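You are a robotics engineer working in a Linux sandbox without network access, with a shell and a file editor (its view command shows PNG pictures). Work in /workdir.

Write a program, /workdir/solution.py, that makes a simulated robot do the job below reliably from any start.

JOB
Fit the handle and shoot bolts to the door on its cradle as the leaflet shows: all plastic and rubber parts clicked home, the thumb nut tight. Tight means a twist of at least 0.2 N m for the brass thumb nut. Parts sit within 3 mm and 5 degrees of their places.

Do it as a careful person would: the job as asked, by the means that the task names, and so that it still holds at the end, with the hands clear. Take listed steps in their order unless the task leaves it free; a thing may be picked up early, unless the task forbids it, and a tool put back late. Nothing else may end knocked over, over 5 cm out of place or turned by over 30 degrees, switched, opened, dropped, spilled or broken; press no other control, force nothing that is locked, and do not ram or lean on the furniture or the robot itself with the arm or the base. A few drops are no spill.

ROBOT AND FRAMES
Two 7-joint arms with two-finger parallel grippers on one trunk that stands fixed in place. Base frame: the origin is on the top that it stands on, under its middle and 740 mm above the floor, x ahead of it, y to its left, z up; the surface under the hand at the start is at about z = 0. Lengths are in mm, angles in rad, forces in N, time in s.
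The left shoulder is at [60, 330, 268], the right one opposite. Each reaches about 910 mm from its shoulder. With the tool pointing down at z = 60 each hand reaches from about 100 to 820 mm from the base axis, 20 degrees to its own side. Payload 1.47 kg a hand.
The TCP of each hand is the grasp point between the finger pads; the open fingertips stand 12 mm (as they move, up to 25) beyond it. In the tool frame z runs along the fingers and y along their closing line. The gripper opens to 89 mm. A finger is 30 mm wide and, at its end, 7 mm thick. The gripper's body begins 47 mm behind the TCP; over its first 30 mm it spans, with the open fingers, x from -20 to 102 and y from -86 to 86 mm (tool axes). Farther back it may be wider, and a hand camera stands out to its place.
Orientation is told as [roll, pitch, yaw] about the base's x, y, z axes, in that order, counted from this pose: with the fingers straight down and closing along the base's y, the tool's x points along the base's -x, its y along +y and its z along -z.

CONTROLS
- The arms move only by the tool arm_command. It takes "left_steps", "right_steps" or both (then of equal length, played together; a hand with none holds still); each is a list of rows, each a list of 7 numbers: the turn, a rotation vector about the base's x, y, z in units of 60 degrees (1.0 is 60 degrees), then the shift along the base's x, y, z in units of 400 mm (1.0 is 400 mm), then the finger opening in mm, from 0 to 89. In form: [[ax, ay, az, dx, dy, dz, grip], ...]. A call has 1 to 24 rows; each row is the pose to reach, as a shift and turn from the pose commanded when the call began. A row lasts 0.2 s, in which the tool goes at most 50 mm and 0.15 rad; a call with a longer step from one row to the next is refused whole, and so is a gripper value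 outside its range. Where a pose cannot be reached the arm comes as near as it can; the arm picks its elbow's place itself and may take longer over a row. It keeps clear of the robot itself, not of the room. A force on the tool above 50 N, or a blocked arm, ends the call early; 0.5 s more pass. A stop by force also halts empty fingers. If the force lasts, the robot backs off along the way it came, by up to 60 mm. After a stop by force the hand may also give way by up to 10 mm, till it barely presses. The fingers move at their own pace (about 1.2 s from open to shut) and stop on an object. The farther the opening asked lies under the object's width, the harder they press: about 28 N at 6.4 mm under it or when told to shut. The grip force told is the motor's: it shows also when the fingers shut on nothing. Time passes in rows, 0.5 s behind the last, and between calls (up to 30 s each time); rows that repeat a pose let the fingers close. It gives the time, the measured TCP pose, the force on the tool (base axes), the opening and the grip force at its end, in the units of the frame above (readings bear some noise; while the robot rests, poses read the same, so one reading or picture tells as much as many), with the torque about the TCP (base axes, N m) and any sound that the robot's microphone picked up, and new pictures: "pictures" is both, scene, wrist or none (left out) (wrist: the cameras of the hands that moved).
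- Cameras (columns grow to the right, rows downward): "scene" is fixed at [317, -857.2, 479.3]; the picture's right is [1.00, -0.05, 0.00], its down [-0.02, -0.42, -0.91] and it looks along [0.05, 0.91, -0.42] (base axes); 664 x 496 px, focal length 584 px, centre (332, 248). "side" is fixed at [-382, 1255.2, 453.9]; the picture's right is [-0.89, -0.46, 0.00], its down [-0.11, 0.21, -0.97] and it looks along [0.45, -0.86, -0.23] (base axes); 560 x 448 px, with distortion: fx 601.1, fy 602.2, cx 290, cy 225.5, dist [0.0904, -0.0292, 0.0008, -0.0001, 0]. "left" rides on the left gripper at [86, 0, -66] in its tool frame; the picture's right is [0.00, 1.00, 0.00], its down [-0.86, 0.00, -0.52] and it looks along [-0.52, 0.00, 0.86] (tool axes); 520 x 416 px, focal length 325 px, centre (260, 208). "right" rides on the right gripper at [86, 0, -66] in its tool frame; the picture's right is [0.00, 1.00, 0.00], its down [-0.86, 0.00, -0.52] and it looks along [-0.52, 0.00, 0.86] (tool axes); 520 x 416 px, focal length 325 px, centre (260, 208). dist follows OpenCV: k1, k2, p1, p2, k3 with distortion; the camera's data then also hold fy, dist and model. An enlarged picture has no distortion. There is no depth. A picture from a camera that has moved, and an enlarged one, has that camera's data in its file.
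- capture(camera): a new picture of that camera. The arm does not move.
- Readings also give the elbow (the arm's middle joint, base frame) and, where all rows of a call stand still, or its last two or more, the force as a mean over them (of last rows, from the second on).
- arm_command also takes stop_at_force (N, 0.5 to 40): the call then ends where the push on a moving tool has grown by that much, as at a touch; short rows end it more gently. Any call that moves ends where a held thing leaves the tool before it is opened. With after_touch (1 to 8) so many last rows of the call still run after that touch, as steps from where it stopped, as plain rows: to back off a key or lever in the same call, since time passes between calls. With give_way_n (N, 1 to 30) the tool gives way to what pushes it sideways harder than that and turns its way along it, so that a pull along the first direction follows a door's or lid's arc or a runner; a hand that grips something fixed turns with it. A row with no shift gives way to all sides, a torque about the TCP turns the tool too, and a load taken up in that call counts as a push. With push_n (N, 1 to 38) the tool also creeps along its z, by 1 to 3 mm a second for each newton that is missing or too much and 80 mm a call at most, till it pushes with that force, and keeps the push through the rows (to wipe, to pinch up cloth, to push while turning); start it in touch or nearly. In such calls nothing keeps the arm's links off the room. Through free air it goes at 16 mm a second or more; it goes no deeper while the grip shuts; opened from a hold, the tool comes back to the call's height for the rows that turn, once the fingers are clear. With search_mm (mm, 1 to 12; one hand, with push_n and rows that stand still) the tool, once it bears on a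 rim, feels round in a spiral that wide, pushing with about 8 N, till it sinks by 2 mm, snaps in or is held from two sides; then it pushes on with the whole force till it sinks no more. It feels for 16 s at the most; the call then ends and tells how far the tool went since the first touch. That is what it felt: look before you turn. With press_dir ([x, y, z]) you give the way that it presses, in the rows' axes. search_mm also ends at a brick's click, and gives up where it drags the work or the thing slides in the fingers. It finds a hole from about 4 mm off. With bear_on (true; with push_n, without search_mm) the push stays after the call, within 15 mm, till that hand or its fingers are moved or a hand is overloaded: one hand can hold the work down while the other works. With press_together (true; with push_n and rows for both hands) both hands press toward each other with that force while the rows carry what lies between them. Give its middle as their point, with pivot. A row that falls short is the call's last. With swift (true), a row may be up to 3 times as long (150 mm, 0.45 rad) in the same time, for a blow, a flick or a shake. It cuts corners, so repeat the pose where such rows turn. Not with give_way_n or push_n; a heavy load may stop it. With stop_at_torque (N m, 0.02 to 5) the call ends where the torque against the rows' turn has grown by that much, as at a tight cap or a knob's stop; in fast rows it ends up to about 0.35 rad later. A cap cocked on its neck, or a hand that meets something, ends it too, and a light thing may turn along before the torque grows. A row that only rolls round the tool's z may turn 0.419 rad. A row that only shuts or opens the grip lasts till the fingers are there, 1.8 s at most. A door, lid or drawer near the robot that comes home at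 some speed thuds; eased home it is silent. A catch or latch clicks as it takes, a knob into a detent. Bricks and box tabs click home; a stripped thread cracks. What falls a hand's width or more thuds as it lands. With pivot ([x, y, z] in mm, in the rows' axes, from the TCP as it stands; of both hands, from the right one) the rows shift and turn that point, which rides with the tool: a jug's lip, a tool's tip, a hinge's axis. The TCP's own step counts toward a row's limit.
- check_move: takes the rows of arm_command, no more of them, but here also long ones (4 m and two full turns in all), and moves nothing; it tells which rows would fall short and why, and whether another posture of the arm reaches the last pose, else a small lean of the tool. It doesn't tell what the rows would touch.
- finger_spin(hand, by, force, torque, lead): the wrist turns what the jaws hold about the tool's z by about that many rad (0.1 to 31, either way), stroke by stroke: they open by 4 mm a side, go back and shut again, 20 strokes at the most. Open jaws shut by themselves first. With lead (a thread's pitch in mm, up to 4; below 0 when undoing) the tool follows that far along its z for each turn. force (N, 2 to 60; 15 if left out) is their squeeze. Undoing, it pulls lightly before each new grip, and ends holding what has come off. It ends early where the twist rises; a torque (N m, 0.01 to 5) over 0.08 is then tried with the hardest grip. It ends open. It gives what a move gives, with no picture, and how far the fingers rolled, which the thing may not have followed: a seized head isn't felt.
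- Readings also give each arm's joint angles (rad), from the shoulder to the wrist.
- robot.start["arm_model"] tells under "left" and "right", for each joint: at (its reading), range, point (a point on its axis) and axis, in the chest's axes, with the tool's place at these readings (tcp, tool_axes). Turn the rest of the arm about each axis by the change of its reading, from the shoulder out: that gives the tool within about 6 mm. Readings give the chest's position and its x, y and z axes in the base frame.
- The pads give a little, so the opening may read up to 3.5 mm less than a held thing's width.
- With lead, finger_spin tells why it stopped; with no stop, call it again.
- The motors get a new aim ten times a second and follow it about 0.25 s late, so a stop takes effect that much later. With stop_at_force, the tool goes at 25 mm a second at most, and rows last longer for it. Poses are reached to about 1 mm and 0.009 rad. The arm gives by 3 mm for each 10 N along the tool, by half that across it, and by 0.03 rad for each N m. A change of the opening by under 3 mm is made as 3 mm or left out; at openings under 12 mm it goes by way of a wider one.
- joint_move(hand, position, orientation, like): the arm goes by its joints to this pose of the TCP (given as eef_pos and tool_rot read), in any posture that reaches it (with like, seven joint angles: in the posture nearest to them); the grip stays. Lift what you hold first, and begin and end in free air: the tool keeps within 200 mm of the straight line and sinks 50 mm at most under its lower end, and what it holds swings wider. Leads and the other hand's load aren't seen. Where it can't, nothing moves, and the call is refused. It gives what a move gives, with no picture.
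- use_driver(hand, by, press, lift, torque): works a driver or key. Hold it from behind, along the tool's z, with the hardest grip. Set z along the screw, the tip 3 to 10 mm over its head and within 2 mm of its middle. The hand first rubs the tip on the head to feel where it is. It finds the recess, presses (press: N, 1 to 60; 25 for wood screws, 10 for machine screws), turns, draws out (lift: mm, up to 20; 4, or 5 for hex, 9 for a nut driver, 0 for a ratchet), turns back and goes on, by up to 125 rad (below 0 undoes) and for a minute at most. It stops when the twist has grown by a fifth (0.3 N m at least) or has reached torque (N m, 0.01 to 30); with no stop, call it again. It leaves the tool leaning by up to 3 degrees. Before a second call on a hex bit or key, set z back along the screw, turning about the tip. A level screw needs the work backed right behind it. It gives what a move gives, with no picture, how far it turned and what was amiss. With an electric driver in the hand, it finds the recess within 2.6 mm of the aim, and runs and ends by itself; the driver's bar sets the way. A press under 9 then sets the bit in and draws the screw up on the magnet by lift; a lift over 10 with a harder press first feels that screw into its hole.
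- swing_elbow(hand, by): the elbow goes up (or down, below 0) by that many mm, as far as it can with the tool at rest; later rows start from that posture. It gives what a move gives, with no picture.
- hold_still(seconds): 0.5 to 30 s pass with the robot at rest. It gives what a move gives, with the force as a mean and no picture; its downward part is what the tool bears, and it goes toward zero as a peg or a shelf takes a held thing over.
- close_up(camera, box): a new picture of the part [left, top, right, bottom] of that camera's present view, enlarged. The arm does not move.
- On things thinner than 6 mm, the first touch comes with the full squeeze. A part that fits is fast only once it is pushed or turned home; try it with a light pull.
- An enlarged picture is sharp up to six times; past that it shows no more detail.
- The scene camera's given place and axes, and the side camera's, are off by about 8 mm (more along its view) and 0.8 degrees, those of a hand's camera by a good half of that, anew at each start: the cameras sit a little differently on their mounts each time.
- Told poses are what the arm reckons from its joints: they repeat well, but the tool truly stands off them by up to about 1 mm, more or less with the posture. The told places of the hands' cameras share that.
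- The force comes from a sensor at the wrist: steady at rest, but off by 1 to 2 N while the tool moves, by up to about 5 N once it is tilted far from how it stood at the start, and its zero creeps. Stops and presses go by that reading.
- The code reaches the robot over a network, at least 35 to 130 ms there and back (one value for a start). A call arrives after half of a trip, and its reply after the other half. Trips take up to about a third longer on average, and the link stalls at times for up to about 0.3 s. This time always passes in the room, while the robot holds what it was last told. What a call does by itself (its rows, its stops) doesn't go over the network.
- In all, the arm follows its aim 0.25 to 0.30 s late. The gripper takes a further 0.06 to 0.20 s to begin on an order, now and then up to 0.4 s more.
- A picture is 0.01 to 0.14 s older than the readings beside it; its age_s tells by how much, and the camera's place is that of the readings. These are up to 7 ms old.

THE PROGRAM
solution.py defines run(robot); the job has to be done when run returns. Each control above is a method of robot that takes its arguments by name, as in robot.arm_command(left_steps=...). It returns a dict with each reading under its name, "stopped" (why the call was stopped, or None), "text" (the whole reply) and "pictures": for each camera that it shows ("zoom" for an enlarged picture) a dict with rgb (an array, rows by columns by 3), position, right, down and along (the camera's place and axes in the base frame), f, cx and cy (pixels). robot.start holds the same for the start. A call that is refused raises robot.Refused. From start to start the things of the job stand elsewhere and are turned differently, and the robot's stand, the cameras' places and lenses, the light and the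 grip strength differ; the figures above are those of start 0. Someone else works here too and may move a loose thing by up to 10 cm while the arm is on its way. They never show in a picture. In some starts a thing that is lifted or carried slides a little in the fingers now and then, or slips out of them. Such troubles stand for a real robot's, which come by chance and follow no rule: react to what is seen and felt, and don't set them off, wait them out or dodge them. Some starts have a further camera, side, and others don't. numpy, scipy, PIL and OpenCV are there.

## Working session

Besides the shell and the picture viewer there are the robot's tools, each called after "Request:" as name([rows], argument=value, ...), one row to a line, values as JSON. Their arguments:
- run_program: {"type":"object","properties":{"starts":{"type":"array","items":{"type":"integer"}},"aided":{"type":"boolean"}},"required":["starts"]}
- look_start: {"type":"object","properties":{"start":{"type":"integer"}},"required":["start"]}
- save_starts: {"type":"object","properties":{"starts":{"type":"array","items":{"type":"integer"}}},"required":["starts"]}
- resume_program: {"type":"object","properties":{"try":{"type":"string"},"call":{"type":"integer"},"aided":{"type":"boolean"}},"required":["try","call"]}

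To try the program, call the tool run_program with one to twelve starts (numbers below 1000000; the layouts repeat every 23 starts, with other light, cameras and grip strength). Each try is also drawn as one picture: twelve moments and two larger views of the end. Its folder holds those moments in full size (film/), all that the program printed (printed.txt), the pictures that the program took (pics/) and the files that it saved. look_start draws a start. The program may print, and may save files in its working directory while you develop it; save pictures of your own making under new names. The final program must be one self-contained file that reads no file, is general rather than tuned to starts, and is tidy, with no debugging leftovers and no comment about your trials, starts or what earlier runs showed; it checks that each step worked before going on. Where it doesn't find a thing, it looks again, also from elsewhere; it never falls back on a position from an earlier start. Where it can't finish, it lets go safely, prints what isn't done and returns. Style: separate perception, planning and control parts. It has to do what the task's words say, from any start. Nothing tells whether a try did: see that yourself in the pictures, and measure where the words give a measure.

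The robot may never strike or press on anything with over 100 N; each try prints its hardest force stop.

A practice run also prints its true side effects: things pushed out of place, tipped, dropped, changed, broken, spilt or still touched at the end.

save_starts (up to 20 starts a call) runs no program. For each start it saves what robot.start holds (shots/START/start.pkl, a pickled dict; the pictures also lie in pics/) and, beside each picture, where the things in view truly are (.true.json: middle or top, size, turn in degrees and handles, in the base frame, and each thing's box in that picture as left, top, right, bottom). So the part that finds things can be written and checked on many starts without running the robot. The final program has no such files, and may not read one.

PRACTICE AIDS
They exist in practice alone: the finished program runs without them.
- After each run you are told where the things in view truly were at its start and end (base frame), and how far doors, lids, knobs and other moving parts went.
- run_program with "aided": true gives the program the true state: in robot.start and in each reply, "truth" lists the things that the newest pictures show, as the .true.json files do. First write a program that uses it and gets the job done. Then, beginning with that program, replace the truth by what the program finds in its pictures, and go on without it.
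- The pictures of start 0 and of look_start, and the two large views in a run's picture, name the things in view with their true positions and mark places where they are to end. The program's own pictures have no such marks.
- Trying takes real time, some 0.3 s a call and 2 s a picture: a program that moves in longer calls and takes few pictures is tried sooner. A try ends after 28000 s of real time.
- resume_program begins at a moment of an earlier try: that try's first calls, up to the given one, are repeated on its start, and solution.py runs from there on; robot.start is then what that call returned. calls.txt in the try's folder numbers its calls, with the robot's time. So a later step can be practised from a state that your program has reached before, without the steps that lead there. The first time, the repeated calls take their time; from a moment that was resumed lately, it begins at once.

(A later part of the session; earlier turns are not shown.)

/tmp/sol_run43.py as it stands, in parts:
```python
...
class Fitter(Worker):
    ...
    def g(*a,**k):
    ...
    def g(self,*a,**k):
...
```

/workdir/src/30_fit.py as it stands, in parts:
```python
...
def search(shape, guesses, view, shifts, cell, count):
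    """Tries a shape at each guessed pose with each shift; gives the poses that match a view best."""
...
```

```bash
cd /workdir && cat > dev/drops.py <<'E'
import glob,re,sys
n=0
for f in sorted(glob.glob('/workdir/runs/0[3-9]*_start*/out.txt')):
    if int(f.split('runs/')[1][:3])<int(sys.argv[1]): continue
    L=open(f).read().split('\n'); n+=1; kind=None; tp=0; t=0; goal=''
    for i,l in enumerate(L):
        m=re.match(r'#\d+ t([\d.]+)',l)
        if m: t=float(m[1])
        if l.startswith('== pick'): kind=l.split('@')[0][8:]; tp=None; at=l.split('@')[1][:22]
        if l.startswith('== carry_door'): kind='door'; tp=None; at=''
        if l.startswith('== place'): goal=l.split('->')[1][:22]
        if m and tp is None and re.search(r' g[1-9][\d.]*/2\d',l): tp=t
        if m and 'left the tool' in l: print(f.split('/')[3][1:].replace('_start',':'),kind,'%.0fs'%(t-(tp or t)),l.split()[2],re.search(r' [lr] (\S+)',l)[1],'from',at,'to',goal)
print(n)
E
python dev/drops.py 30
```

```text
30:3 clip 2s arm_c 285.3,-265.3,103.2 from [288.8 -271.1 14.0 y-0 to  [239.1 75.4 76.5 y-10
30:3 clip 3s joint 285.1,-265.3,102.9 from [288.8 -271.1 14.0 y-0 to  [239.1 75.4 76.5 y-10
30:3 bolt guide 1s arm_c 559.0,-238.5,58.2 from [572.7 -241.3 7.0 y2.2 to  [239.4 215.8 72.7 y0.
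30:3 bolt guide 2s arm_c 559.1,-238.5,58.3 from [572.7 -241.3 7.0 y2.2 to  [239.4 215.8 72.7 y0.
30:3 bolt guide 5s joint 447.6,-40.4,51.5 from [557.8 -191.6 7.0 y27. to  [448.0 -42.9 8.0 y180
30:3 bolt guide 5s arm_c 447.4,-40.5,51.4 from [557.8 -191.6 7.0 y27. to  [448.0 -42.9 8.0 y180
30:5 handle 4s joint 272.9,-371.6,158.9 from [469.2 -77.5 -0.0 y94. to  [258.5 -373.4 14.5 y-
30:5 buffer 6s joint 402.7,-734.8,68.8 from [525.5 -683.1 7.8 y-11 to  [287.6 -741.4 18.0 y-
31:14 shoot bolt 3s joint 305.5,286.2,135.2 from [243.6 283.3 17.0 y2.6 to  [241.4 23.8 74.2 y90.
31:9 thumb nut 2s joint 448.8,-252.2,107.5 from [476.3 -476.9 -0.0 y-0 to  [258.8 -73.0 91.5 y-1
33:24 bolt guide 4s joint 495.9,-152.2,118.4 from [434.7 83.4 7.4 y-0.5  to  [232.1 -543.4 18.2 y-
33:24 thumb nut 1s arm_c 528.4,-506.1,58.8 from [529.4 -506.3 -0.0 y0. to  [261.3 -175.4 88.0 y6
33:24 thumb nut 2s arm_c 528.4,-506.1,58.5 from [529.4 -506.3 -0.0 y0. to  [261.3 -175.4 88.0 y6
33:25 handle 6s joint 260.7,25.8,155.2 from [574.7 372.3 -0.0 y-16 to  [260.5 25.7 14.5 y-89
33:25 washer 3s joint 260.3,23.6,175.4 from [430.7 -239.4 20.7 y0. to  [259.2 25.3 85.0 y90.
33:25 washer 0s arm_c 249.0,-18.1,84.8 from [252.5 -20.9 55.9 y44. to  [259.2 25.3 85.0 y90.
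33:27 handle 2s arm_c 474.6,-60.7,139.0 from [472.3 -59.7 -0.0 y-10 to  [259.8 -373.1 14.5 y-
33:27 bolt guide 7s arm_c 230.6,-712.3,74.0 from [20.6 -487.2 7.0 y168. to  [229.8 -689.8 17.9 y0
33:29 door 3s arm_c 439.6,203.0,141.0 from  to  [259.0 26.1 14.5 y-89
33:32 handle 4s joint 258.5,-74.4,157.2 from [454.8 246.8 -0.0 y-10 to  [259.4 -73.8 14.5 y-8
34:1 washer 99s arm_c 514.6,-602.1,36.1 from [411.2 -436.0 20.7 y-0 to  [520.0 -604.0 5.7 y12
37:28 handle 2s joint 467.9,-77.5,110.5 from [469.7 -77.4 -0.0 y93. to  [259.6 -375.4 14.5 y-
37:28 bolt guide 8s arm_c 431.3,-289.1,132.7 from [473.0 -36.6 7.1 y-179 to  [279.1 -446.5 72.7 y1
37:29 shoot bolt 2s arm_c 280.4,274.4,135.8 from [217.3 278.8 17.0 y-4. to  [240.5 26.4 74.2 y90.
37:30 shoot bolt 0s arm_c 314.5,397.5,44.8 from [255.1 375.3 17.0 y16. to  [237.7 124.3 78.0 y90
37:30 bolt guide 5s joint 305.5,-99.9,118.5 from [447.9 -6.6 7.0 y-0.2  to  [288.3 -134.7 18.0 y-
37:33 door 4s arm_c 330.9,-183.0,143.0 from  to  [260.8 -372.9 14.5 y-
38:10 door 4s arm_c 448.5,-152.1,130.0 from  to  [260.0 -372.5 14.5 y-
38:10 door 2s arm_c 274.9,-194.9,139.1 from  to  [260.0 -372.5 14.5 y-
39:37 bolt guide 2s arm_c 448.0,-81.4,119.7 from [448.2 -103.9 7.0 y-0. to  [279.5 -44.9 72.7 y17
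39:37 washer 4s arm_c 254.8,20.2,148.6 from [432.9 36.5 2.4 y59.9  to  [261.4 24.5 88.0 y-60
39:38 buffer 12s arm_c 398.6,-233.2,79.8 from [510.1 -325.5 7.8 y130 to  [291.3 -191.0 17.9 y4
40:41 handle 2s joint 510.7,-47.8,111.0 from [512.2 -47.4 0.0 y163. to  [257.8 -375.0 14.5 y-
40:41 shoot bolt 1s arm_c 266.9,-104.3,72.9 from [206.1 -92.4 17.0 y-13 to  [258.9 -373.9 66.5 y0
40:47 bolt guide 4s joint 528.1,-299.8,150.3 from [465.6 -570.8 7.0 y102 to  [448.0 22.9 8.0 y-0.0
41:41 shoot bolt 1s arm_c 263.7,-103.2,72.5 from [203.1 -88.5 16.8 y-14 to  [259.1 -374.0 66.5 y1
41:42 bolt guide 2s arm_c 334.9,-154.0,104.1 from [332.5 -152.6 14.0 y-1 to  [238.0 263.6 72.7 y-1
41:51 thumb nut 3s joint 314.8,-474.4,134.6 from [315.3 -474.7 12.0 y-0 to  [112.0 -772.0 1.0 y-3
41:52 bush 26s arm_c 259.4,23.4,91.6 from [175.7 50.6 5.0 y0.0 t to  [260.2 25.9 60.5 y-75
43:55 crank 2s arm_c 107.3,187.8,71.8 from [108.2 184.8 0.0 y21.5 to  [259.2 -74.3 66.5 y-1
43:55 thumb nut 2s joint 475.0,-479.1,58.6 from [476.0 -478.4 -0.0 y0. to  [258.8 -75.1 91.5 y15
43:55 thumb nut 1s arm_c 459.5,-450.1,58.0 from [459.2 -438.7 12.5 y-1 to  [258.8 -75.1 91.5 y15
43:55 thumb nut 2s arm_c 459.5,-450.0,58.0 from [459.2 -438.7 12.5 y-1 to  [258.8 -75.1 91.5 y15
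43:56 crank 3s joint 176.0,-96.8,167.8 from [85.7 -60.2 0.0 y90.2  to  [260.0 -375.2 66.5 y1
43:56 bolt guide 6s arm_c 488.9,-596.4,131.2 from [592.0 -652.3 7.0 y114 to  [278.6 -515.7 72.7 y1
43:56 buffer 2s joint 328.6,-628.2,130.2 from [286.9 -747.6 14.0 y-7 to  [319.5 -525.8 66.5 y8
43:56 buffer 2s arm_c 79.6,-741.0,85.8 from [58.4 -725.4 7.8 y-128 to  [288.4 -746.5 18.0 y9
43:56 buffer 11s joint 505.7,-530.8,147.3 from [208.2 -867.7 7.8 y119 to  [288.4 -746.5 18.0 y-
43:57 thumb nut 2s arm_c 196.5,-535.2,87.8 from [197.0 -535.9 -0.0 y-0 to  [262.1 -74.7 91.5 y-9
43:59 crank 2s arm_c 97.5,-144.0,73.0 from [95.5 -146.3 0.0 y62.6 to  [260.1 -174.1 66.5 y1
43:59 thumb nut 1s arm_c 260.1,-482.1,79.1 from [259.5 -480.4 14.0 y-0 to  [260.4 -174.2 91.5 y1
43:63 door 2s arm_c 461.7,310.0,142.0 from  to  [261.2 126.8 14.5 y-9
43:63 thumb nut 3s joint 315.8,-185.8,102.1 from [316.5 -184.7 14.1 y16 to  [260.3 125.6 91.5 y89
46:101 bush 3s joint 271.0,-503.3,100.2 from [201.4 -545.4 5.0 y0.0 to  [259.7 -74.4 60.5 y0.
46:104 clip 3s joint 258.7,33.2,94.7 from [337.2 73.8 12.0 y-0.0 to  [160.0 20.0 1.0 y60.0
46:104 handle 4s joint 327.2,155.9,157.1 from [487.8 491.1 -0.0 y61. to  [259.8 126.0 14.5 y-9
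46:107 bolt guide 9s arm_c 191.1,-23.9,181.4 from [88.1 0.3 7.0 y116.3 t to  [450.5 -5.5 8.0 y-120
46:43 buffer 9s arm_c 254.7,-255.0,54.9 from [514.9 -254.6 7.8 y-71 to  [239.9 -240.6 17.9 y4
46:89 bolt guide 4s joint 430.9,-86.9,56.7 from [584.7 -189.8 7.0 y-12 to  [400.0 -42.9 8.0 y-0.
46:93 crank 2s arm_c 297.2,221.0,67.4 from [297.4 220.8 0.0 y171. to  [260.1 -174.7 66.5 y-
47:1 door 3s arm_c 436.7,12.9,118.9 from  to  [260.1 -173.7 14.5 y-
47:1 crank 3s joint 331.2,-105.7,164.4 from [448.5 42.9 0.1 y0.6 t to  [260.7 -173.9 66.5 y0
47:1 bolt guide 4s joint 158.5,-143.1,137.7 from [147.4 -156.1 7.0 y81. to  [448.0 22.9 8.0 y180.
47:12 shoot bolt 520s joint 365.4,331.9,323.2 from [232.5 421.7 17.1 y-2. to  [544.8 605.8 9.8 y-60
47:12 shoot bolt 5s joint 404.1,131.8,186.6 from [491.1 642.7 0.1 y-61. to  [280.2 123.3 74.2 y-9
47:13 shoot bolt 0s arm_c 241.5,-110.5,101.9 from [238.7 -174.0 71.2 y89 to  [239.8 -174.9 74.2 y9
47:15 handle 18s arm_c 267.7,99.9,164.2 from [263.5 172.3 22.8 y118 to  [260.0 127.1 14.5 y-8
47:20 buffer 2s joint 266.5,-179.0,116.7 from [241.2 -239.7 13.7 y-1 to  [272.6 -74.9 66.5 y-8
47:4 bush 24s arm_c 262.3,-375.2,91.6 from [298.9 -411.6 58.9 y-0 to  [259.9 -373.8 60.5 y1
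47:9 crank 3s joint 203.8,17.1,158.4 from [108.4 185.6 0.0 y21.1 to  [259.0 -73.4 66.6 y17
47:9 shoot bolt 0s arm_c 243.3,-10.6,101.4 from [238.4 -73.8 72.0 y89. to  [240.5 -73.3 78.1 y90
86
```

```bash
cd /workdir && wc -l src/*.py && ls dev && ls
```

```text
   267 src/10_geometry.py
   320 src/20_shapes.py
   231 src/30_fit.py
   421 src/35_bench.py
    83 src/40_kinematics.py
   477 src/45_planner.py
   198 src/60_control.py
   818 src/70_job.py
  2815 total
body.py
body2.py
body3.py
boltdump.py
boltends.py
build.py
cases
cases.py
cat.py
clipdump.py
cm.py
corr0.pkl
desc.py
drop.py
drops.py
dump.py
e1.py
e2.py
e3.py
e30.py
e31.py
e32.py
e35.py
e36.py
e37.py
e38.py
e39.py
e40.py
e41.py
e42.py
e43.py
e44.py
e45.py
e46.py
e47.py
e48.py
e49.py
e50.py
e51.py
e52.py
e53.py
e54.py
e55.py
ease.py
ed.py
exp_body.py
exp_door.py
exp_drag.py
exp_washer.py
flip.py
force.py
h104.pkl
h104.py
inhand.py
keep43
keep44
keep46
lib.py
m1.py
m2.py
m3.py
m4.py
m5.py
mc.py
p1.py
p2.py
p3.py
p4.py
p5.py
p6.py
phys.py
record.py
refused.py
resume.json
resume.py
rp.py
s1.py
sasdump.py
sheet.py
show.py
sim.py
sim2.py
slides.py
sum.sh
t1.py
t10.py
t11.py
t12.py
t2.py
t3.py
t30.py
t31.py
t32.py
t33.py
t34.py
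t35.py
t36.py
t4.py
t5.py
t6.py
t7.py
t8.py
t9.py
trace.py
truth.py
v.py
why.py
xlib.py
dev
pics
runs
shots
solution.py
src
start0
```

```bash
cd /workdir && cat src/70_job.py
```

```text
# ======================================================================================
# The job
# ======================================================================================

class Stuck(Exception):
    """A step cannot be finished."""


SETBACKS = (Trouble, ArithmeticError, LookupError, ValueError, cv2.error)  # after these, a step is tried again


def attempts(count, what):
    yield from range(count)
    raise Stuck(f"{what} failed again and again")


class Worker:
    """Looks around the bench and moves parts on it."""

    def __init__(self, robot):
        self.rig, self.bench = Rig(robot), Bench()
        self.hands = self.rig.hands
        self.failed = []  # hands and tool poses that led to trouble
        self.board_moved = False
        self.load = None  # the hand, the part, its pose in the tool frame and its width

    def planner(self, *without):
        return Planner(self.bench, self.hands, without, self.failed)

    def others(self, part, *more):
        return self.bench.solids([part, *more]).near(part.middle, part.kind.radius + 150)

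    # ---------------------------------------------------------------- getting about

    def go(self, hand, target, alone=True):
        """Takes a hand to a pose in free air, with the other one out of its way."""
        if alone:
            self.park(self.hands[1 - hand.side])
        if self.load and self.load[0] is hand:
            _, part, held, _ = self.load
            way = self.planner(part).way(hand, target, apply(held, part.shape.points[::4]))
        else:
            way = self.planner().way(hand, target)
        if way is None:
            raise Trouble(f"there is no free way for the {hand.name} hand")
        hand.follow(*way)

    def park(self, hand):
        if not hand.parked:
            self.go(hand, self.planner().parking(hand), alone=False)
            hand.parked = True

    def face(self, point, reach, pitch, part=None, hands=None, **wishes):
        """Brings a camera to where it sees a point from so far off, and gives its hand."""
        for _ in range(3):
            choice = self.planner(part).viewpoint(hands or self.hands, np.array(point, float), reach, pitch, **wishes)
            if choice is None:
                break
            try:
                self.go(*choice)
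                return choice[0]
            except Trouble:
                self.failed.append(choice)
        raise Trouble(f"no camera can be brought to see {np.round(point)}")

    # ---------------------------------------------------------------- looking

    def sweep(self, points, height, heading=0.0):
        """Views straight down on some points, as far as they can be reached."""
        views = []
        for point in points:
            try:
                hand = self.face(point, height, 0.55, heading=heading)
                views.append(hand.overview())
            except Trouble as trouble:
                print(trouble)
        return views

    def calibrate(self, hand, door):
        """Finds how the hand's camera sits, from views of the door from several sides. Gives the door's pose."""
        for _ in range(3):
            middle, sightings, views = door[:3, 3] * (1, 1, 0), [], []
            towards = (hand.kinematics.shoulder - middle) * (1, 1, 0)
            point = middle + unit(towards) * np.clip(np.linalg.norm(towards) - 550, 0, 110)
            while len(sightings) < 4 and len(views) < 6:
                views.append(self.face(point, 330, 0.25, hands=[hand], unlike=views).look(point, 600))
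                found = find_door(views[-1], middle, 130, 130)
                if found.score > 0.38 and found.seen > 150:
                    sightings.append((views[-1], found.pose))
            if len(sightings) >= 3:
                hand.correction, door, spread = mount_correction(sightings)
                if spread < 1.6:
                    return door
        raise Trouble(f"the {hand.name} camera could not be calibrated")

    def locate(self, shape, views, centre, half_x, half_y, yaws):
        """The pose of a thing that stands flat in a region. Where some views leave doubt, more are added to them."""
        others = Solids(body for thing in self.bench.things for body in thing.solids.bodies)
        found = find_flat(shape, views, centre, half_x, half_y, yaws, others)
        for heading, aside in ((PI, 0), (PI / 2, 100), (-PI / 2, -100)):
            if found.score < 0.4:
                views += self.sweep([centre + aside * X], 440, heading)
                found = find_flat(shape, views, centre, half_x, half_y, yaws, others)
        if found.score < 0.25:
            raise Trouble("the cradle, the kit board or the bolt rest was not found")
        return found.pose

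    def explore(self):
        for _ in attempts(3, "looking at the bench"):
            self.bench.clear()
            try:
                return self.map_bench()
            except SETBACKS as trouble:
                print(trouble)

    def map_bench(self):
        """Finds the door, calibrates the cameras on it, and maps the bench around it."""
        bench = self.bench
        for hand in self.hands:
            self.park(hand)
        views = []
        for y, heading in ((-150, 0), (200, 0), (-500, 0), (0, PI), (-350, PI), (450, 0), (-750, 0)):
            views += self.sweep([(350, y, 0)], 520, heading)
            found = find_door(views[-1], (440, y, 0), 200, 400) if views else Fit(None, 0, 0)
            if found.score > 0.38 and found.seen > 200:
                break
        else:
            raise Trouble("the door was not found")
        door = found.pose
        for hand in self.hands[::-1]:
            hand.jaws(0)
            door = self.calibrate(hand, door)
            own = [y for y in door[1, 3] + np.array([50, -210, -470, 310]) if (y > 40) == (hand.side == 0)]
            views += self.sweep([(330, y, 0) for y in own if abs(y - views[0].eye[1]) > 60], 520)
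        for view in views:
            view.pose = view.told @ min(self.hands, key=lambda hand: hand.name != view.camera).correction
        bench.door = bench.add(DOOR, door)
        bench.cradle = bench.add(CRADLE, self.locate(CRADLE, views, door[:3, 3] - 170 * X, 110, 150, SQUARE))
        bench.find_neighbours(views)
        x, y, _ = bench.cradle.pose[:3, 3]
        bench.board = bench.add(BOARD, self.locate(BOARD, views, (x + 20, y - 320, 0), 100, 120, SQUARE))
        bench.add(RACK, self.locate(STOCKED_RACK, views, (330, y + 310, 0), 230, 120, np.arange(-12, 13) * 0.05))
        bench.scan(views, KINDS)

    def see_board(self):
        """Looks again where the kit board lies, if it may have been dragged."""
        board, moved, self.board_moved = self.bench.board, self.board_moved, False
        if moved:
            views = self.sweep([board.middle], 340)
            yaws = yaw_of(board.pose) + np.array([-0.06, 0, 0.06])
            found = find_flat(BOARD, views, board.middle, 24, 24, yaws, self.bench.solids([board]), cell=2.0)
            if found.score > 0.3:
                board.pose = found.pose

    def searches(self, kind):
        """Looks for a kind of part in ever more thorough ways, pausing after each."""
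        x, y, _ = self.bench.cradle.pose[:3, 3]
        for height, heading, xs, ys, thorough in (
                (520, PI, [350], (40, -220, -480, 300), False),
                (280, 0, [x], (-110, 110), True),
                (360, PI / 2, [170, 480], (-450, -230, -10, 210, 400), True),
                (360, -PI / 2, [120, 340, 560], (-520, -310, -100, 110, 320), True)):
            for point in itertools.product(xs, np.add(ys, y), [0]):
                self.bench.scan(self.sweep([point], height, heading), [kind], thorough)
                yield

    def inspect(self, part):
        """Looks at a part from close by and notes its pose; tells whether it is there."""
        kind, middle, others = part.kind, part.middle, self.others(part)
        reach, width, radius = 190 + kind.radius, 2 * kind.radius + 60, min(kind.radius, 25)
        headings = [wrap(yaw_of(part.pose) + PI / 2, PI) + a for a in (0, PI)] if kind is BOLT else [None, None]
        try:
            hand = self.face(middle, reach, 0.25, part, radius=radius, heading=headings[0])
        except Trouble:
            self.bench.dismiss(part)
            raise
        views = [hand.look(middle, width)]
        found = resting = pose_from_one(kind, part.pose, views[0], others)
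        may_slant = kind in LONG_KINDS and lies_over(self.bench.cradle, part)
        doubtful = may_slant or part.failures or found.seen < 60
        if doubtful or found.score * outline_share(kind, found.pose, views[0], others) < 0.5:
            hints = [found.pose, part.pose] if found.score > 0.45 else [part.pose, found.pose]
            self.face(middle, reach, 0.1, part, [hand], radius=radius, unlike=views, heading=headings[1])
            views.append(hand.look(middle, width))
            found = pose_from_two(kind, hints, views, others)
            share = np.mean([outline_share(kind, found.pose, view, others) for view in views])
            if found.score * max(share, 0.55) < (0.22 if kind is HANDLE else 0.3) or share < 0.22 or found.seen < 70:
                self.bench.dismiss(part)
                self.bench.scan([hand.overview()], [kind], thorough=kind in LONG_KINDS or part.score == 1)
                return False
            if not may_slant and resting.score > 0.5 and kind.misfit(found.pose, resting.pose) < 3.2:
                found = resting
        part.pose, part.views, part.score = found.pose, views, 1.0
        self.bench.drop_doubles(part)
        return True

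    def find(self, kind, near):
        """A loose part of a kind, seen from close by. One that is near a point comes first.

        Looks at doubtful sightings take turns with views of other places.
        """
        searches = self.searches(kind)
        for look in range(100):
            part = min(self.bench.loose([kind]), default=None,
                       key=lambda p: (np.linalg.norm(p.middle - near) > 30, p.failures // 2, not p.views))
            if part is None or (part.score < 0.35 and look % 2):
                if next(searches, "none left") == "none left" and part is None:
                    break
            elif part.views or self.inspect(part):
                return part
        raise Stuck(f"no {kind.name} was found")

    # ---------------------------------------------------------------- handling

    def check_load(self):
        hand, part, held, width = self.load
        part.pose = hand.pose @ held
        if not hand.holds(width):
            raise Trouble(f"the fingers don't hold the {part.kind.name} as they should")

    def pick(self, part, grip):
        """Takes a part and lifts it a little. Tells False if a light pull shows that it is fast."""
        hand, kind = grip.hand, part.kind
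        self.go(hand, shifted(grip.tool, HEADROOM * Z))
        hand.jaws(grip.opening)
        view, part.views = hand.look(part.middle, 2 * kind.radius + 40), []
        found = fit(kind.shape, grip.part, [view], RESTING, (4, 2, 1, 0.5), self.others(part))
        if found.seen > 25 and (found.score < 0.35 or kind.misfit(found.pose, grip.part) > 4):
            raise Trouble(f"the {kind.name} is not where it was seen")
        held = inverse(grip.tool) @ grip.part
        tool = found.pose @ inverse(held) if found.seen > 25 else grip.tool
        closing = tool[:3, 1]
        if abs(closing[2]) > 0.15:
            hand.move(shifted(tool, 15 * unit(Z - closing[2] * closing)), stride=5, stop_at_force=5)
        dip = grip.room + 2.5 if kind in THIN_KINDS and grip.room < 2 else 0  # thin parts are taken at the ground
        hand.move(shifted(tool, -dip * Z), stride=5, stop_at_force=3 if dip else 5)
        if distance(hand.pose, shifted(tool, -dip / 2 * Z)) > 2.5 + dip / 6:
            raise Trouble(f"the fingers met something on their way to the {kind.name}")
        hand.jaws(0)
        if not hand.holds(grip.width):
            hand.jaws(grip.opening)
            raise Trouble(f"the fingers did not shut on the {kind.name} as they should")
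        offset = apply(inverse(hand.pose), tool[:3, 3]) * (1, 0, 1)
        self.load, self.rig.loss = (hand, part, shifted(held, offset), grip.width), {}
        if not self.lift(grip.opening):
            return False
        self.check_load()
        return True

    def lift(self, opening):
        """Raises the load a little. Lets go, and tells False, if a light pull shows that it is fast on the door."""
        hand, part = self.load[:2]
        if self.bench.door.solids.clearance(part.middle[None])[0] < 40 and part.middle[2] > CRADLE_TOP:
            start = hand.pose
            for _ in range(3):
                hand.move(shifted(start, 9 * Z), stride=2, stop_at_force=4)
                if hand.pose[2, 3] > start[2, 3] + 4:
                    break
            else:
                self.let_go(opening)
                return False
        hand.rise(30)
        return True

    def let_go(self, opening):
        hand, part, held, _ = self.load
        part.pose, self.load = hand.pose @ held, None
        hand.jaws(opening)
        hand.rise(HEADROOM)

    def hover(self, grip, berths):
        """Carries the load over its berth and looks how it sits in the fingers.

        Where it has slid, another way to place it is planned. Gives the grip and the view.
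        """
        hand, part, held, width = self.load
        planner = self.planner(part)
        for _ in range(4):
            below = planner.coarse.room_at([grip.part], part.shape.points[::4])[0, 0]
            self.go(hand, shifted(grip.tool, (max(-below, 0) + 24) * Z))
            self.check_load()
            view = hand.look((part.middle + apply(grip.part, part.kind.middle)) / 2, 2 * part.kind.radius + 70)
            found = pose_in_hand(part.kind, part.pose, hand.pose, view)
            slid = part.kind.misfit(found.pose, part.pose) > part.kind.tolerance
            held = inverse(hand.pose) @ found.pose
            self.load = hand, part, held, width
            self.check_load()
            if not slid:
                return grip, view
            grip = (planner.placement(hand, part.kind, held, width, [grip.berth])
                    or planner.placement(hand, part.kind, held, width, berths)
                    or planner.placement_aside(hand, part, held, width))
            if grip is None:
                break
        raise Trouble(f"the {part.kind.name} has slid in the fingers")

    def seat_in_sight(self, part, seat, anchor, views):
        """A part's seat as some views show it. A shoot bolt's tip is aimed at its notch in the door's wall."""
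        seen = seat_as_seen(seat, anchor, views, self.others(part, anchor) + part.solids)
        if part.kind is not BOLT:
            return seen
        door = self.bench.door
        notch = seat_as_seen(seat @ at(180), door, views, self.others(part, door) + part.solids)
< truncated lines 304-514 >
...              part.views = []
            except SETBACKS as trouble:
                print(trouble)

    def fit_parts(self, kind, seats, fasten=None):
        """Fills some seats in their order. Those that are still free can hold a part while it is gripped anew."""
        while seats:
            filled = self.fit_part(kind, seats, fasten)
            seats = [berth for berth in seats if berth is not filled]

    def bring_tips(self, part, point, gap, opening, leans):
        """Brings the fingertips over a point of a seated part. Gives the hand and the pose that touches it."""
        choice = self.planner(part).touch(point, gap, opening - gap, leans)
        if choice is None:
            raise Trouble(f"the fingers can't get at the {part.kind.name}")
        hand, tool = choice
        try:
            self.go(hand, shifted(tool, HEADROOM * Z))
        except Trouble:
            self.failed.append(choice)
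            raise
        hand.jaws(opening)
        return choice

    def press(self, part, berth):
        """Presses a part home with the fingertips; tells whether it clicked."""
        point = apply(berth.pose, part.shape.solids.corners[:, 2].max() * Z)
        gap = 15.0 if part.kind is BUSH else 0.0
        hand, tool = self.bring_tips(part, point, gap, gap, np.radians((0,) if gap else (0, 8, -8, 16, -16)))
        hand.move(shifted(tool, (berth.perch + 3.5) * Z), stride=5, stop_at_force=5)
        if distance(hand.pose, tool) < berth.perch + 6:
            for push in (13, 25, 37):
                hand.bear_down(6, push_n=push, give_way_n=2)
                if self.rig.clicks > 0:
                    break
            else:
                hand.change_push(43 - max(hand.force[2], 35))
            hand.change_push(-max(hand.force[2], 0))
        hand.rise(HEADROOM)
        if self.rig.clicks < 1:
            self.failed.append((hand, tool))
        return self.rig.clicks > 0

    def tighten(self, nut, berth):
        """Runs the nut down the stud; tells whether it then resists a twist of over 0.2 N m."""
        lowest = berth.pose[2, 3] + 4
        hand, tool = self.bring_tips(nut, np.r_[nut.pose[:2, 3], max(nut.pose[2, 3] + 4, lowest)], 24.8, 38.0, [0.0])
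        hand.reach(tool, stride=5, stop_at_force=5)
        twist = 0.0
        for _ in range(7):
            reply = self.rig.call("finger_spin", hand=hand.name, by=31, force=20, torque=0.27, lead=1)
            hand.opening = hand.gap
            hand.move(shifted(hand.pose, max(lowest + fingertip(24.8) - hand.pose[2, 3], 0) * Z))
            if reply["stopped"] and "twist" in reply["stopped"]:
                twist = self.try_twist(hand)
                if twist > 0.215:
                    break
        hand.rise(60)
        view = hand.look(apply(berth.pose, NUT.middle), 70)
        axis = pose(berth.pose[:3, :3], np.r_[berth.anchor.pose[:2, 3], berth.pose[2, 3]])
        seat = seat_as_seen(axis, berth.anchor, [view], self.others(nut, berth.anchor))
        found = fit(NUT.shape, seat, [view], (0.01, 0.01, 0.01, 0.3, 0.3, 4), (4, 2, 1, 0.5), self.others(nut))
        nut.pose = found.pose
        print(f"the thumb nut resists {twist:.2f} N m, {found.pose[2, 3] - seat[2, 3]:.1f} mm above its seat")
        return twist > 0.215 and found.pose[2, 3] - seat[2, 3] < 3.5

    def try_twist(self, hand):
        """Turns the nut on with the hardest grip, and gives the largest twist that it resisted."""
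        opening, twists = hand.opening, []
        hand.jaws(0)
        rest = hand.twist
        for _ in range(4):
            self.rig.play({hand: [hand.pose @ at(yaw=0.012 * k) for k in (1, 2, 2)]})
            twists.append(abs(hand.twist - rest))
            if twists[-1] > 0.25:
                break
        hand.jaws(opening)
        return max(twists)

    # ---------------------------------------------------------------- the door

    def clear_cradle(self):
        """Moves aside the loose parts that lie on the cradle or in the door."""
        bench = self.bench
        bench.scan(self.sweep([bench.cradle.pose[:3, 3]], 400), SMALL_KINDS)
        for _ in attempts(20, "clearing the cradle"):
            parts = [part for part in bench.loose() if lies_over(bench.cradle, part) or lies_over(bench.door, part)]
            if not parts:
                return
            try:
                if parts[0].views or self.inspect(parts[0]):
                    self.carry(parts[0])
            except SETBACKS as trouble:
                print(trouble)

    def fetch_boxed_in(self, seat):
        """Moves aside the parts beside the cradle that could hardly be taken once the door lies at its seat."""
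        bench = self.bench

        def boxed_in(part):
            if part not in bench.things or bench.cradle.solids.clearance(part.middle[None])[0] > 130:
                return False
            planner = Planner(bench, self.hands, [part, bench.door], foreseen=DOOR.solids.placed(seat))
            return planner.picks(part.kind, part.pose).costs.min(initial=np.inf) > 9

        for part in bench.loose(SMALL_KINDS):
            for _ in range(8):
                try:
                    if not boxed_in(part):
                        break
                    if part.views:
                        self.carry(part)
                    else:
                        self.inspect(part)
                except SETBACKS as trouble:
                    print(trouble)

    def nest_handle(self):
        """Puts the handle into its nest, or sees to it that it still lies there."""
        self.clear_cradle()
        for handle in self.bench.fitted(HANDLE):
            handle.loose, handle.views = True, []
        # Aimed at the tab by the spindle: one that met the lever's end would tilt the handle in the fingers.
        seat = self.bench.cradle.pose @ at(SPINDLE_X, 1.0, CRADLE_FLOOR, -PI / 2)
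        self.fit_parts(HANDLE, [Berth(seat, 2.5, self.CARE, self.bench.cradle)])

    def see_door(self, first_heading):
        """The door's pose, from above its last known place."""
        bench, door = self.bench, self.bench.door
        others, middle, views = bench.solids([door]), door.pose[:3, 3], []
        for heading in (0, PI, PI / 2, -PI / 2):
            views += self.sweep([middle], 420, first_heading + heading)
            poses = [door.pose, shifted(door.pose, -middle[2] * Z)]
            poses += [bench.cradle.pose @ at(z=CRADLE_TOP + height) for height in (0, 8)]
            poses += [find_door(view, middle * (1, 1, 0), 130, 130).pose for view in views[-1:]]
            found = best_fit(DOOR, poses, views[-1:], (0.05, 0.05, 0.05, 6, 6, 3), (6, 3, 1.5, 0.8), others)
            if found.score < 0.36 and len(views) > 1:
                found = find_fallen_door(views, middle, others)
            if found.score > (0.36 if len(views) < 3 else 0.28) and found.seen > 200:
                return found.pose
        raise Stuck("the door is lost from sight")

    def set_jaws(self, opening):
        for hand in self.hands:
            hand.opening = opening
        self.rig.play({hand: [hand.pose] for hand in self.hands})

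    def grip_door(self, grips):
        """Shuts both hands on the door's wall, and gives their poses in the door's frame."""
        door, targets = self.bench.door, {}
        for hand in self.hands:
            found = fit(DOOR, door.pose, [hand.look(apply(hand.pose, (0, 0, 70)), 300)],
                        (0.003, 0.003, 0.01, 3, 3, 0.5), (4, 2, 1, 0.5), self.bench.solids([door]))
            planned, seen = door.pose @ grips[hand], found.pose @ grips[hand]
            if found.score < 0.3 or distance(seen, planned) > 5:
                raise Trouble("the door is not where it was seen")
            targets[hand] = pose(planned[:3, :3], seen[:3, 3])
        if self.rig.move(targets, stride=5, stop_at_force=6):
            raise Trouble("the fingers met something on their way to the door")
        self.set_jaws(0)
        return {hand: inverse(door.pose) @ hand.pose for hand in self.hands}

    def move_door(self, grips, target, **options):
        """Takes the held door to a pose, and notes how far it has come; tells why it was stopped."""
        if not all(0.7 < hand.gap < 5 for hand in self.hands):
            raise Trouble("the fingers don't hold the door as they should")
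        stopped = self.rig.move({hand: target @ grip for hand, grip in grips.items()}, **options)
        lag = np.mean([(hand.pose - target @ grip)[:3, 3] for hand, grip in grips.items()], axis=0)
        self.bench.door.pose = shifted(target, lag)
        return stopped

    def lift_door(self, grips, goal):
        """Takes the held door up and over to another place, where it clears the spindle."""
        start = self.bench.door.pose
        first, last = (shifted(T, (112 - apply(T, DOOR.solids.corners)[:, 2].min()) * Z) for T in (start, goal))
        across = difference(last, first)
        shares = np.linspace(0, 1, int(np.linalg.norm(across[:3]) / 0.12) + 2)
        for waypoint in (shifted(start, 12 * Z), *(moved(first, share * across) for share in shares)):
            if self.move_door(grips, waypoint, stride=25):
                raise Trouble("the door slipped or met something on its way")

    def set_door_down(self):
        """Lowers the hands that still hold the door till it rests on something."""
        for _ in range(2):
            ends = {hand: shifted(hand.pose, (28 - hand.pose[2, 3]) * Z) for hand in self.hands if 0.7 < hand.gap < 12}
            if not ends or "left the tool" not in (self.rig.move(ends, stride=5, stop_at_force=6) or ""):
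                return

    def carry_door(self, goal, home):
        """Lifts the door with both hands and lowers it at a goal. Where it catches on the spindle, it goes home."""
        door = self.bench.door
        grips = self.planner(door).door_grips([door.pose, goal, home])
        if grips is None:
            raise Trouble("no way was found to hold the door")
        for hand in sorted(self.hands, key=lambda hand: hand.parked):
            self.go(hand, shifted(door.pose @ grips[hand], 60 * Z), alone=False)
        self.set_jaws(18)
        try:
            grips = self.grip_door(grips)
            self.lift_door(grips, goal)
            views = [hand.look(apply(hand.pose, (0, 0, 30)), 300) for hand in self.hands]
            above = door.pose
            found = fit(DOOR, above, views, (0.02, 0.02, 0.02, 3, 3, 3), (6, 3, 1.5, 0.8))
            if found.score > 0.35 and door_misfit(found.pose, above) > 2.5:
                grips = {hand: inverse(found.pose) @ hand.pose for hand in self.hands}
                self.move_door(grips, shifted(goal, (above - goal)[2, 3] * Z), stride=10)
            for _ in range(2):
                self.move_door(grips, shifted(goal, -Z), stride=4.5, stop_at_force=8)
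            if door.pose[2, 3] > CRADLE_TOP + 10:
                self.lift_door(grips, home)
                self.move_door(grips, shifted(home, 20 * Z), stride=25)
                raise Trouble("the door caught on the spindle")
        except SETBACKS:
            self.set_door_down()
            raise
        finally:
            self.set_jaws(18)
            self.rig.move({hand: shifted(hand.pose, 70 * Z) for hand in self.hands}, stride=30)

    def lay_door(self):
        """Lays the door on the cradle. One that has come down elsewhere first goes back, to show the handle."""
        door, seat = self.bench.door, self.bench.cradle.pose @ at(z=CRADLE_TOP)
        home = door.pose
        self.clear_cradle()
        self.fetch_boxed_in(seat)
        for attempt in attempts(12, "laying the door on the cradle"):
            door.pose = self.see_door(attempt // 3 * PI)
            if door_is_seated(door.pose, seat):
                door.pose = seat
                return
            misfit, on_bench = door_misfit(door.pose, seat), apply(door.pose, DOOR.solids.corners)[:, 2].max() < 32
            if on_bench:
                home = door.pose
                if attempt:
                    self.nest_handle()
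            try:
                self.carry_door(seat if on_bench or misfit < 16 else home, home)
            except SETBACKS as trouble:
                print(trouble)

    # ---------------------------------------------------------------- the steps

    def steps(self):
        """The leaflet's steps in their order, each with what does it."""
        bench = self.bench

        def last(kind):
            return bench.fitted(kind)[-1]

        def hub(kind):
            return apply(inverse(bench.door.pose), last(kind).pose[:3, 3])[:2]

        def pin(side):
            crank = CRANK.twin(last(CRANK).pose, bench.door.pose)
            return apply(inverse(bench.door.pose) @ crank, (20 * side, 0, 0))[:2]

        def bolts():
            for side in (-1, 1):
                x, y = pin(side)
                yaw = np.arctan2(-180 * side - y, SPINDLE_X + 20 * side - x)
                self.fit_parts(BOLT, [self.seat(x, y, BOSS_TOP, 4, last(CRANK), yaw=yaw)])

        def lay(kind, z, release, anchor):
            self.fit_parts(kind, [self.seat(*hub(anchor), z, release, last(anchor))])

        def click(kind, places, z, anchor):
            self.fit_parts(kind, [self.seat(*place, z, 2.5, anchor, perch=1.7) for place in places], self.press)

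        def nut():
            self.fit_parts(NUT, [self.seat(*hub(CRANK), 33, 6.5, last(CRANK), perch=6)], self.tighten)

        return [("look at the bench", self.explore),
                ("put the handle into its nest", self.nest_handle),
                ("lay the door on the cradle", self.lay_door),
                ("click the bush home", lambda: click(BUSH, [hub(HANDLE)], 6, last(HANDLE))),
                ("put the crank on the spindle", lambda: lay(CRANK, 14, 0.5, HANDLE)),
                ("put the shoot bolts on their pins", bolts),
                ("click the clips home", lambda: click(CLIP, [pin(-1), pin(1)], 22, last(CRANK))),
                ("click the bolt guides home", lambda: click(GUIDE, GUIDE_BOSSES, BOSS_TOP, bench.door)),
                ("put the washer on", lambda: lay(WASHER, 30, 3, CRANK)),
                ("tighten the thumb nut", nut),
                ("click the buffers home", lambda: click(BUFFER, BUFFER_BOSSES, 12, bench.door))]

    def work(self):
        """Does the steps; gives those that are not done."""
        steps = self.steps()
        try:
            while steps:
                steps[0][1]()
                print("done:", steps.pop(0)[0])
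        except (Stuck, *SETBACKS) as trouble:
            print(trouble)
        for hand in self.hands:
            try:
                if self.load and self.load[0] is hand:
                    self.recover(hand)
                self.park(hand)
            except SETBACKS as trouble:
                print(trouble)
        return [name for name, _ in steps]


def run(robot):
    undone = Fitter(robot).work()
    print("NOT DONE: " + "; ".join(undone) if undone else "All steps are done.")
```

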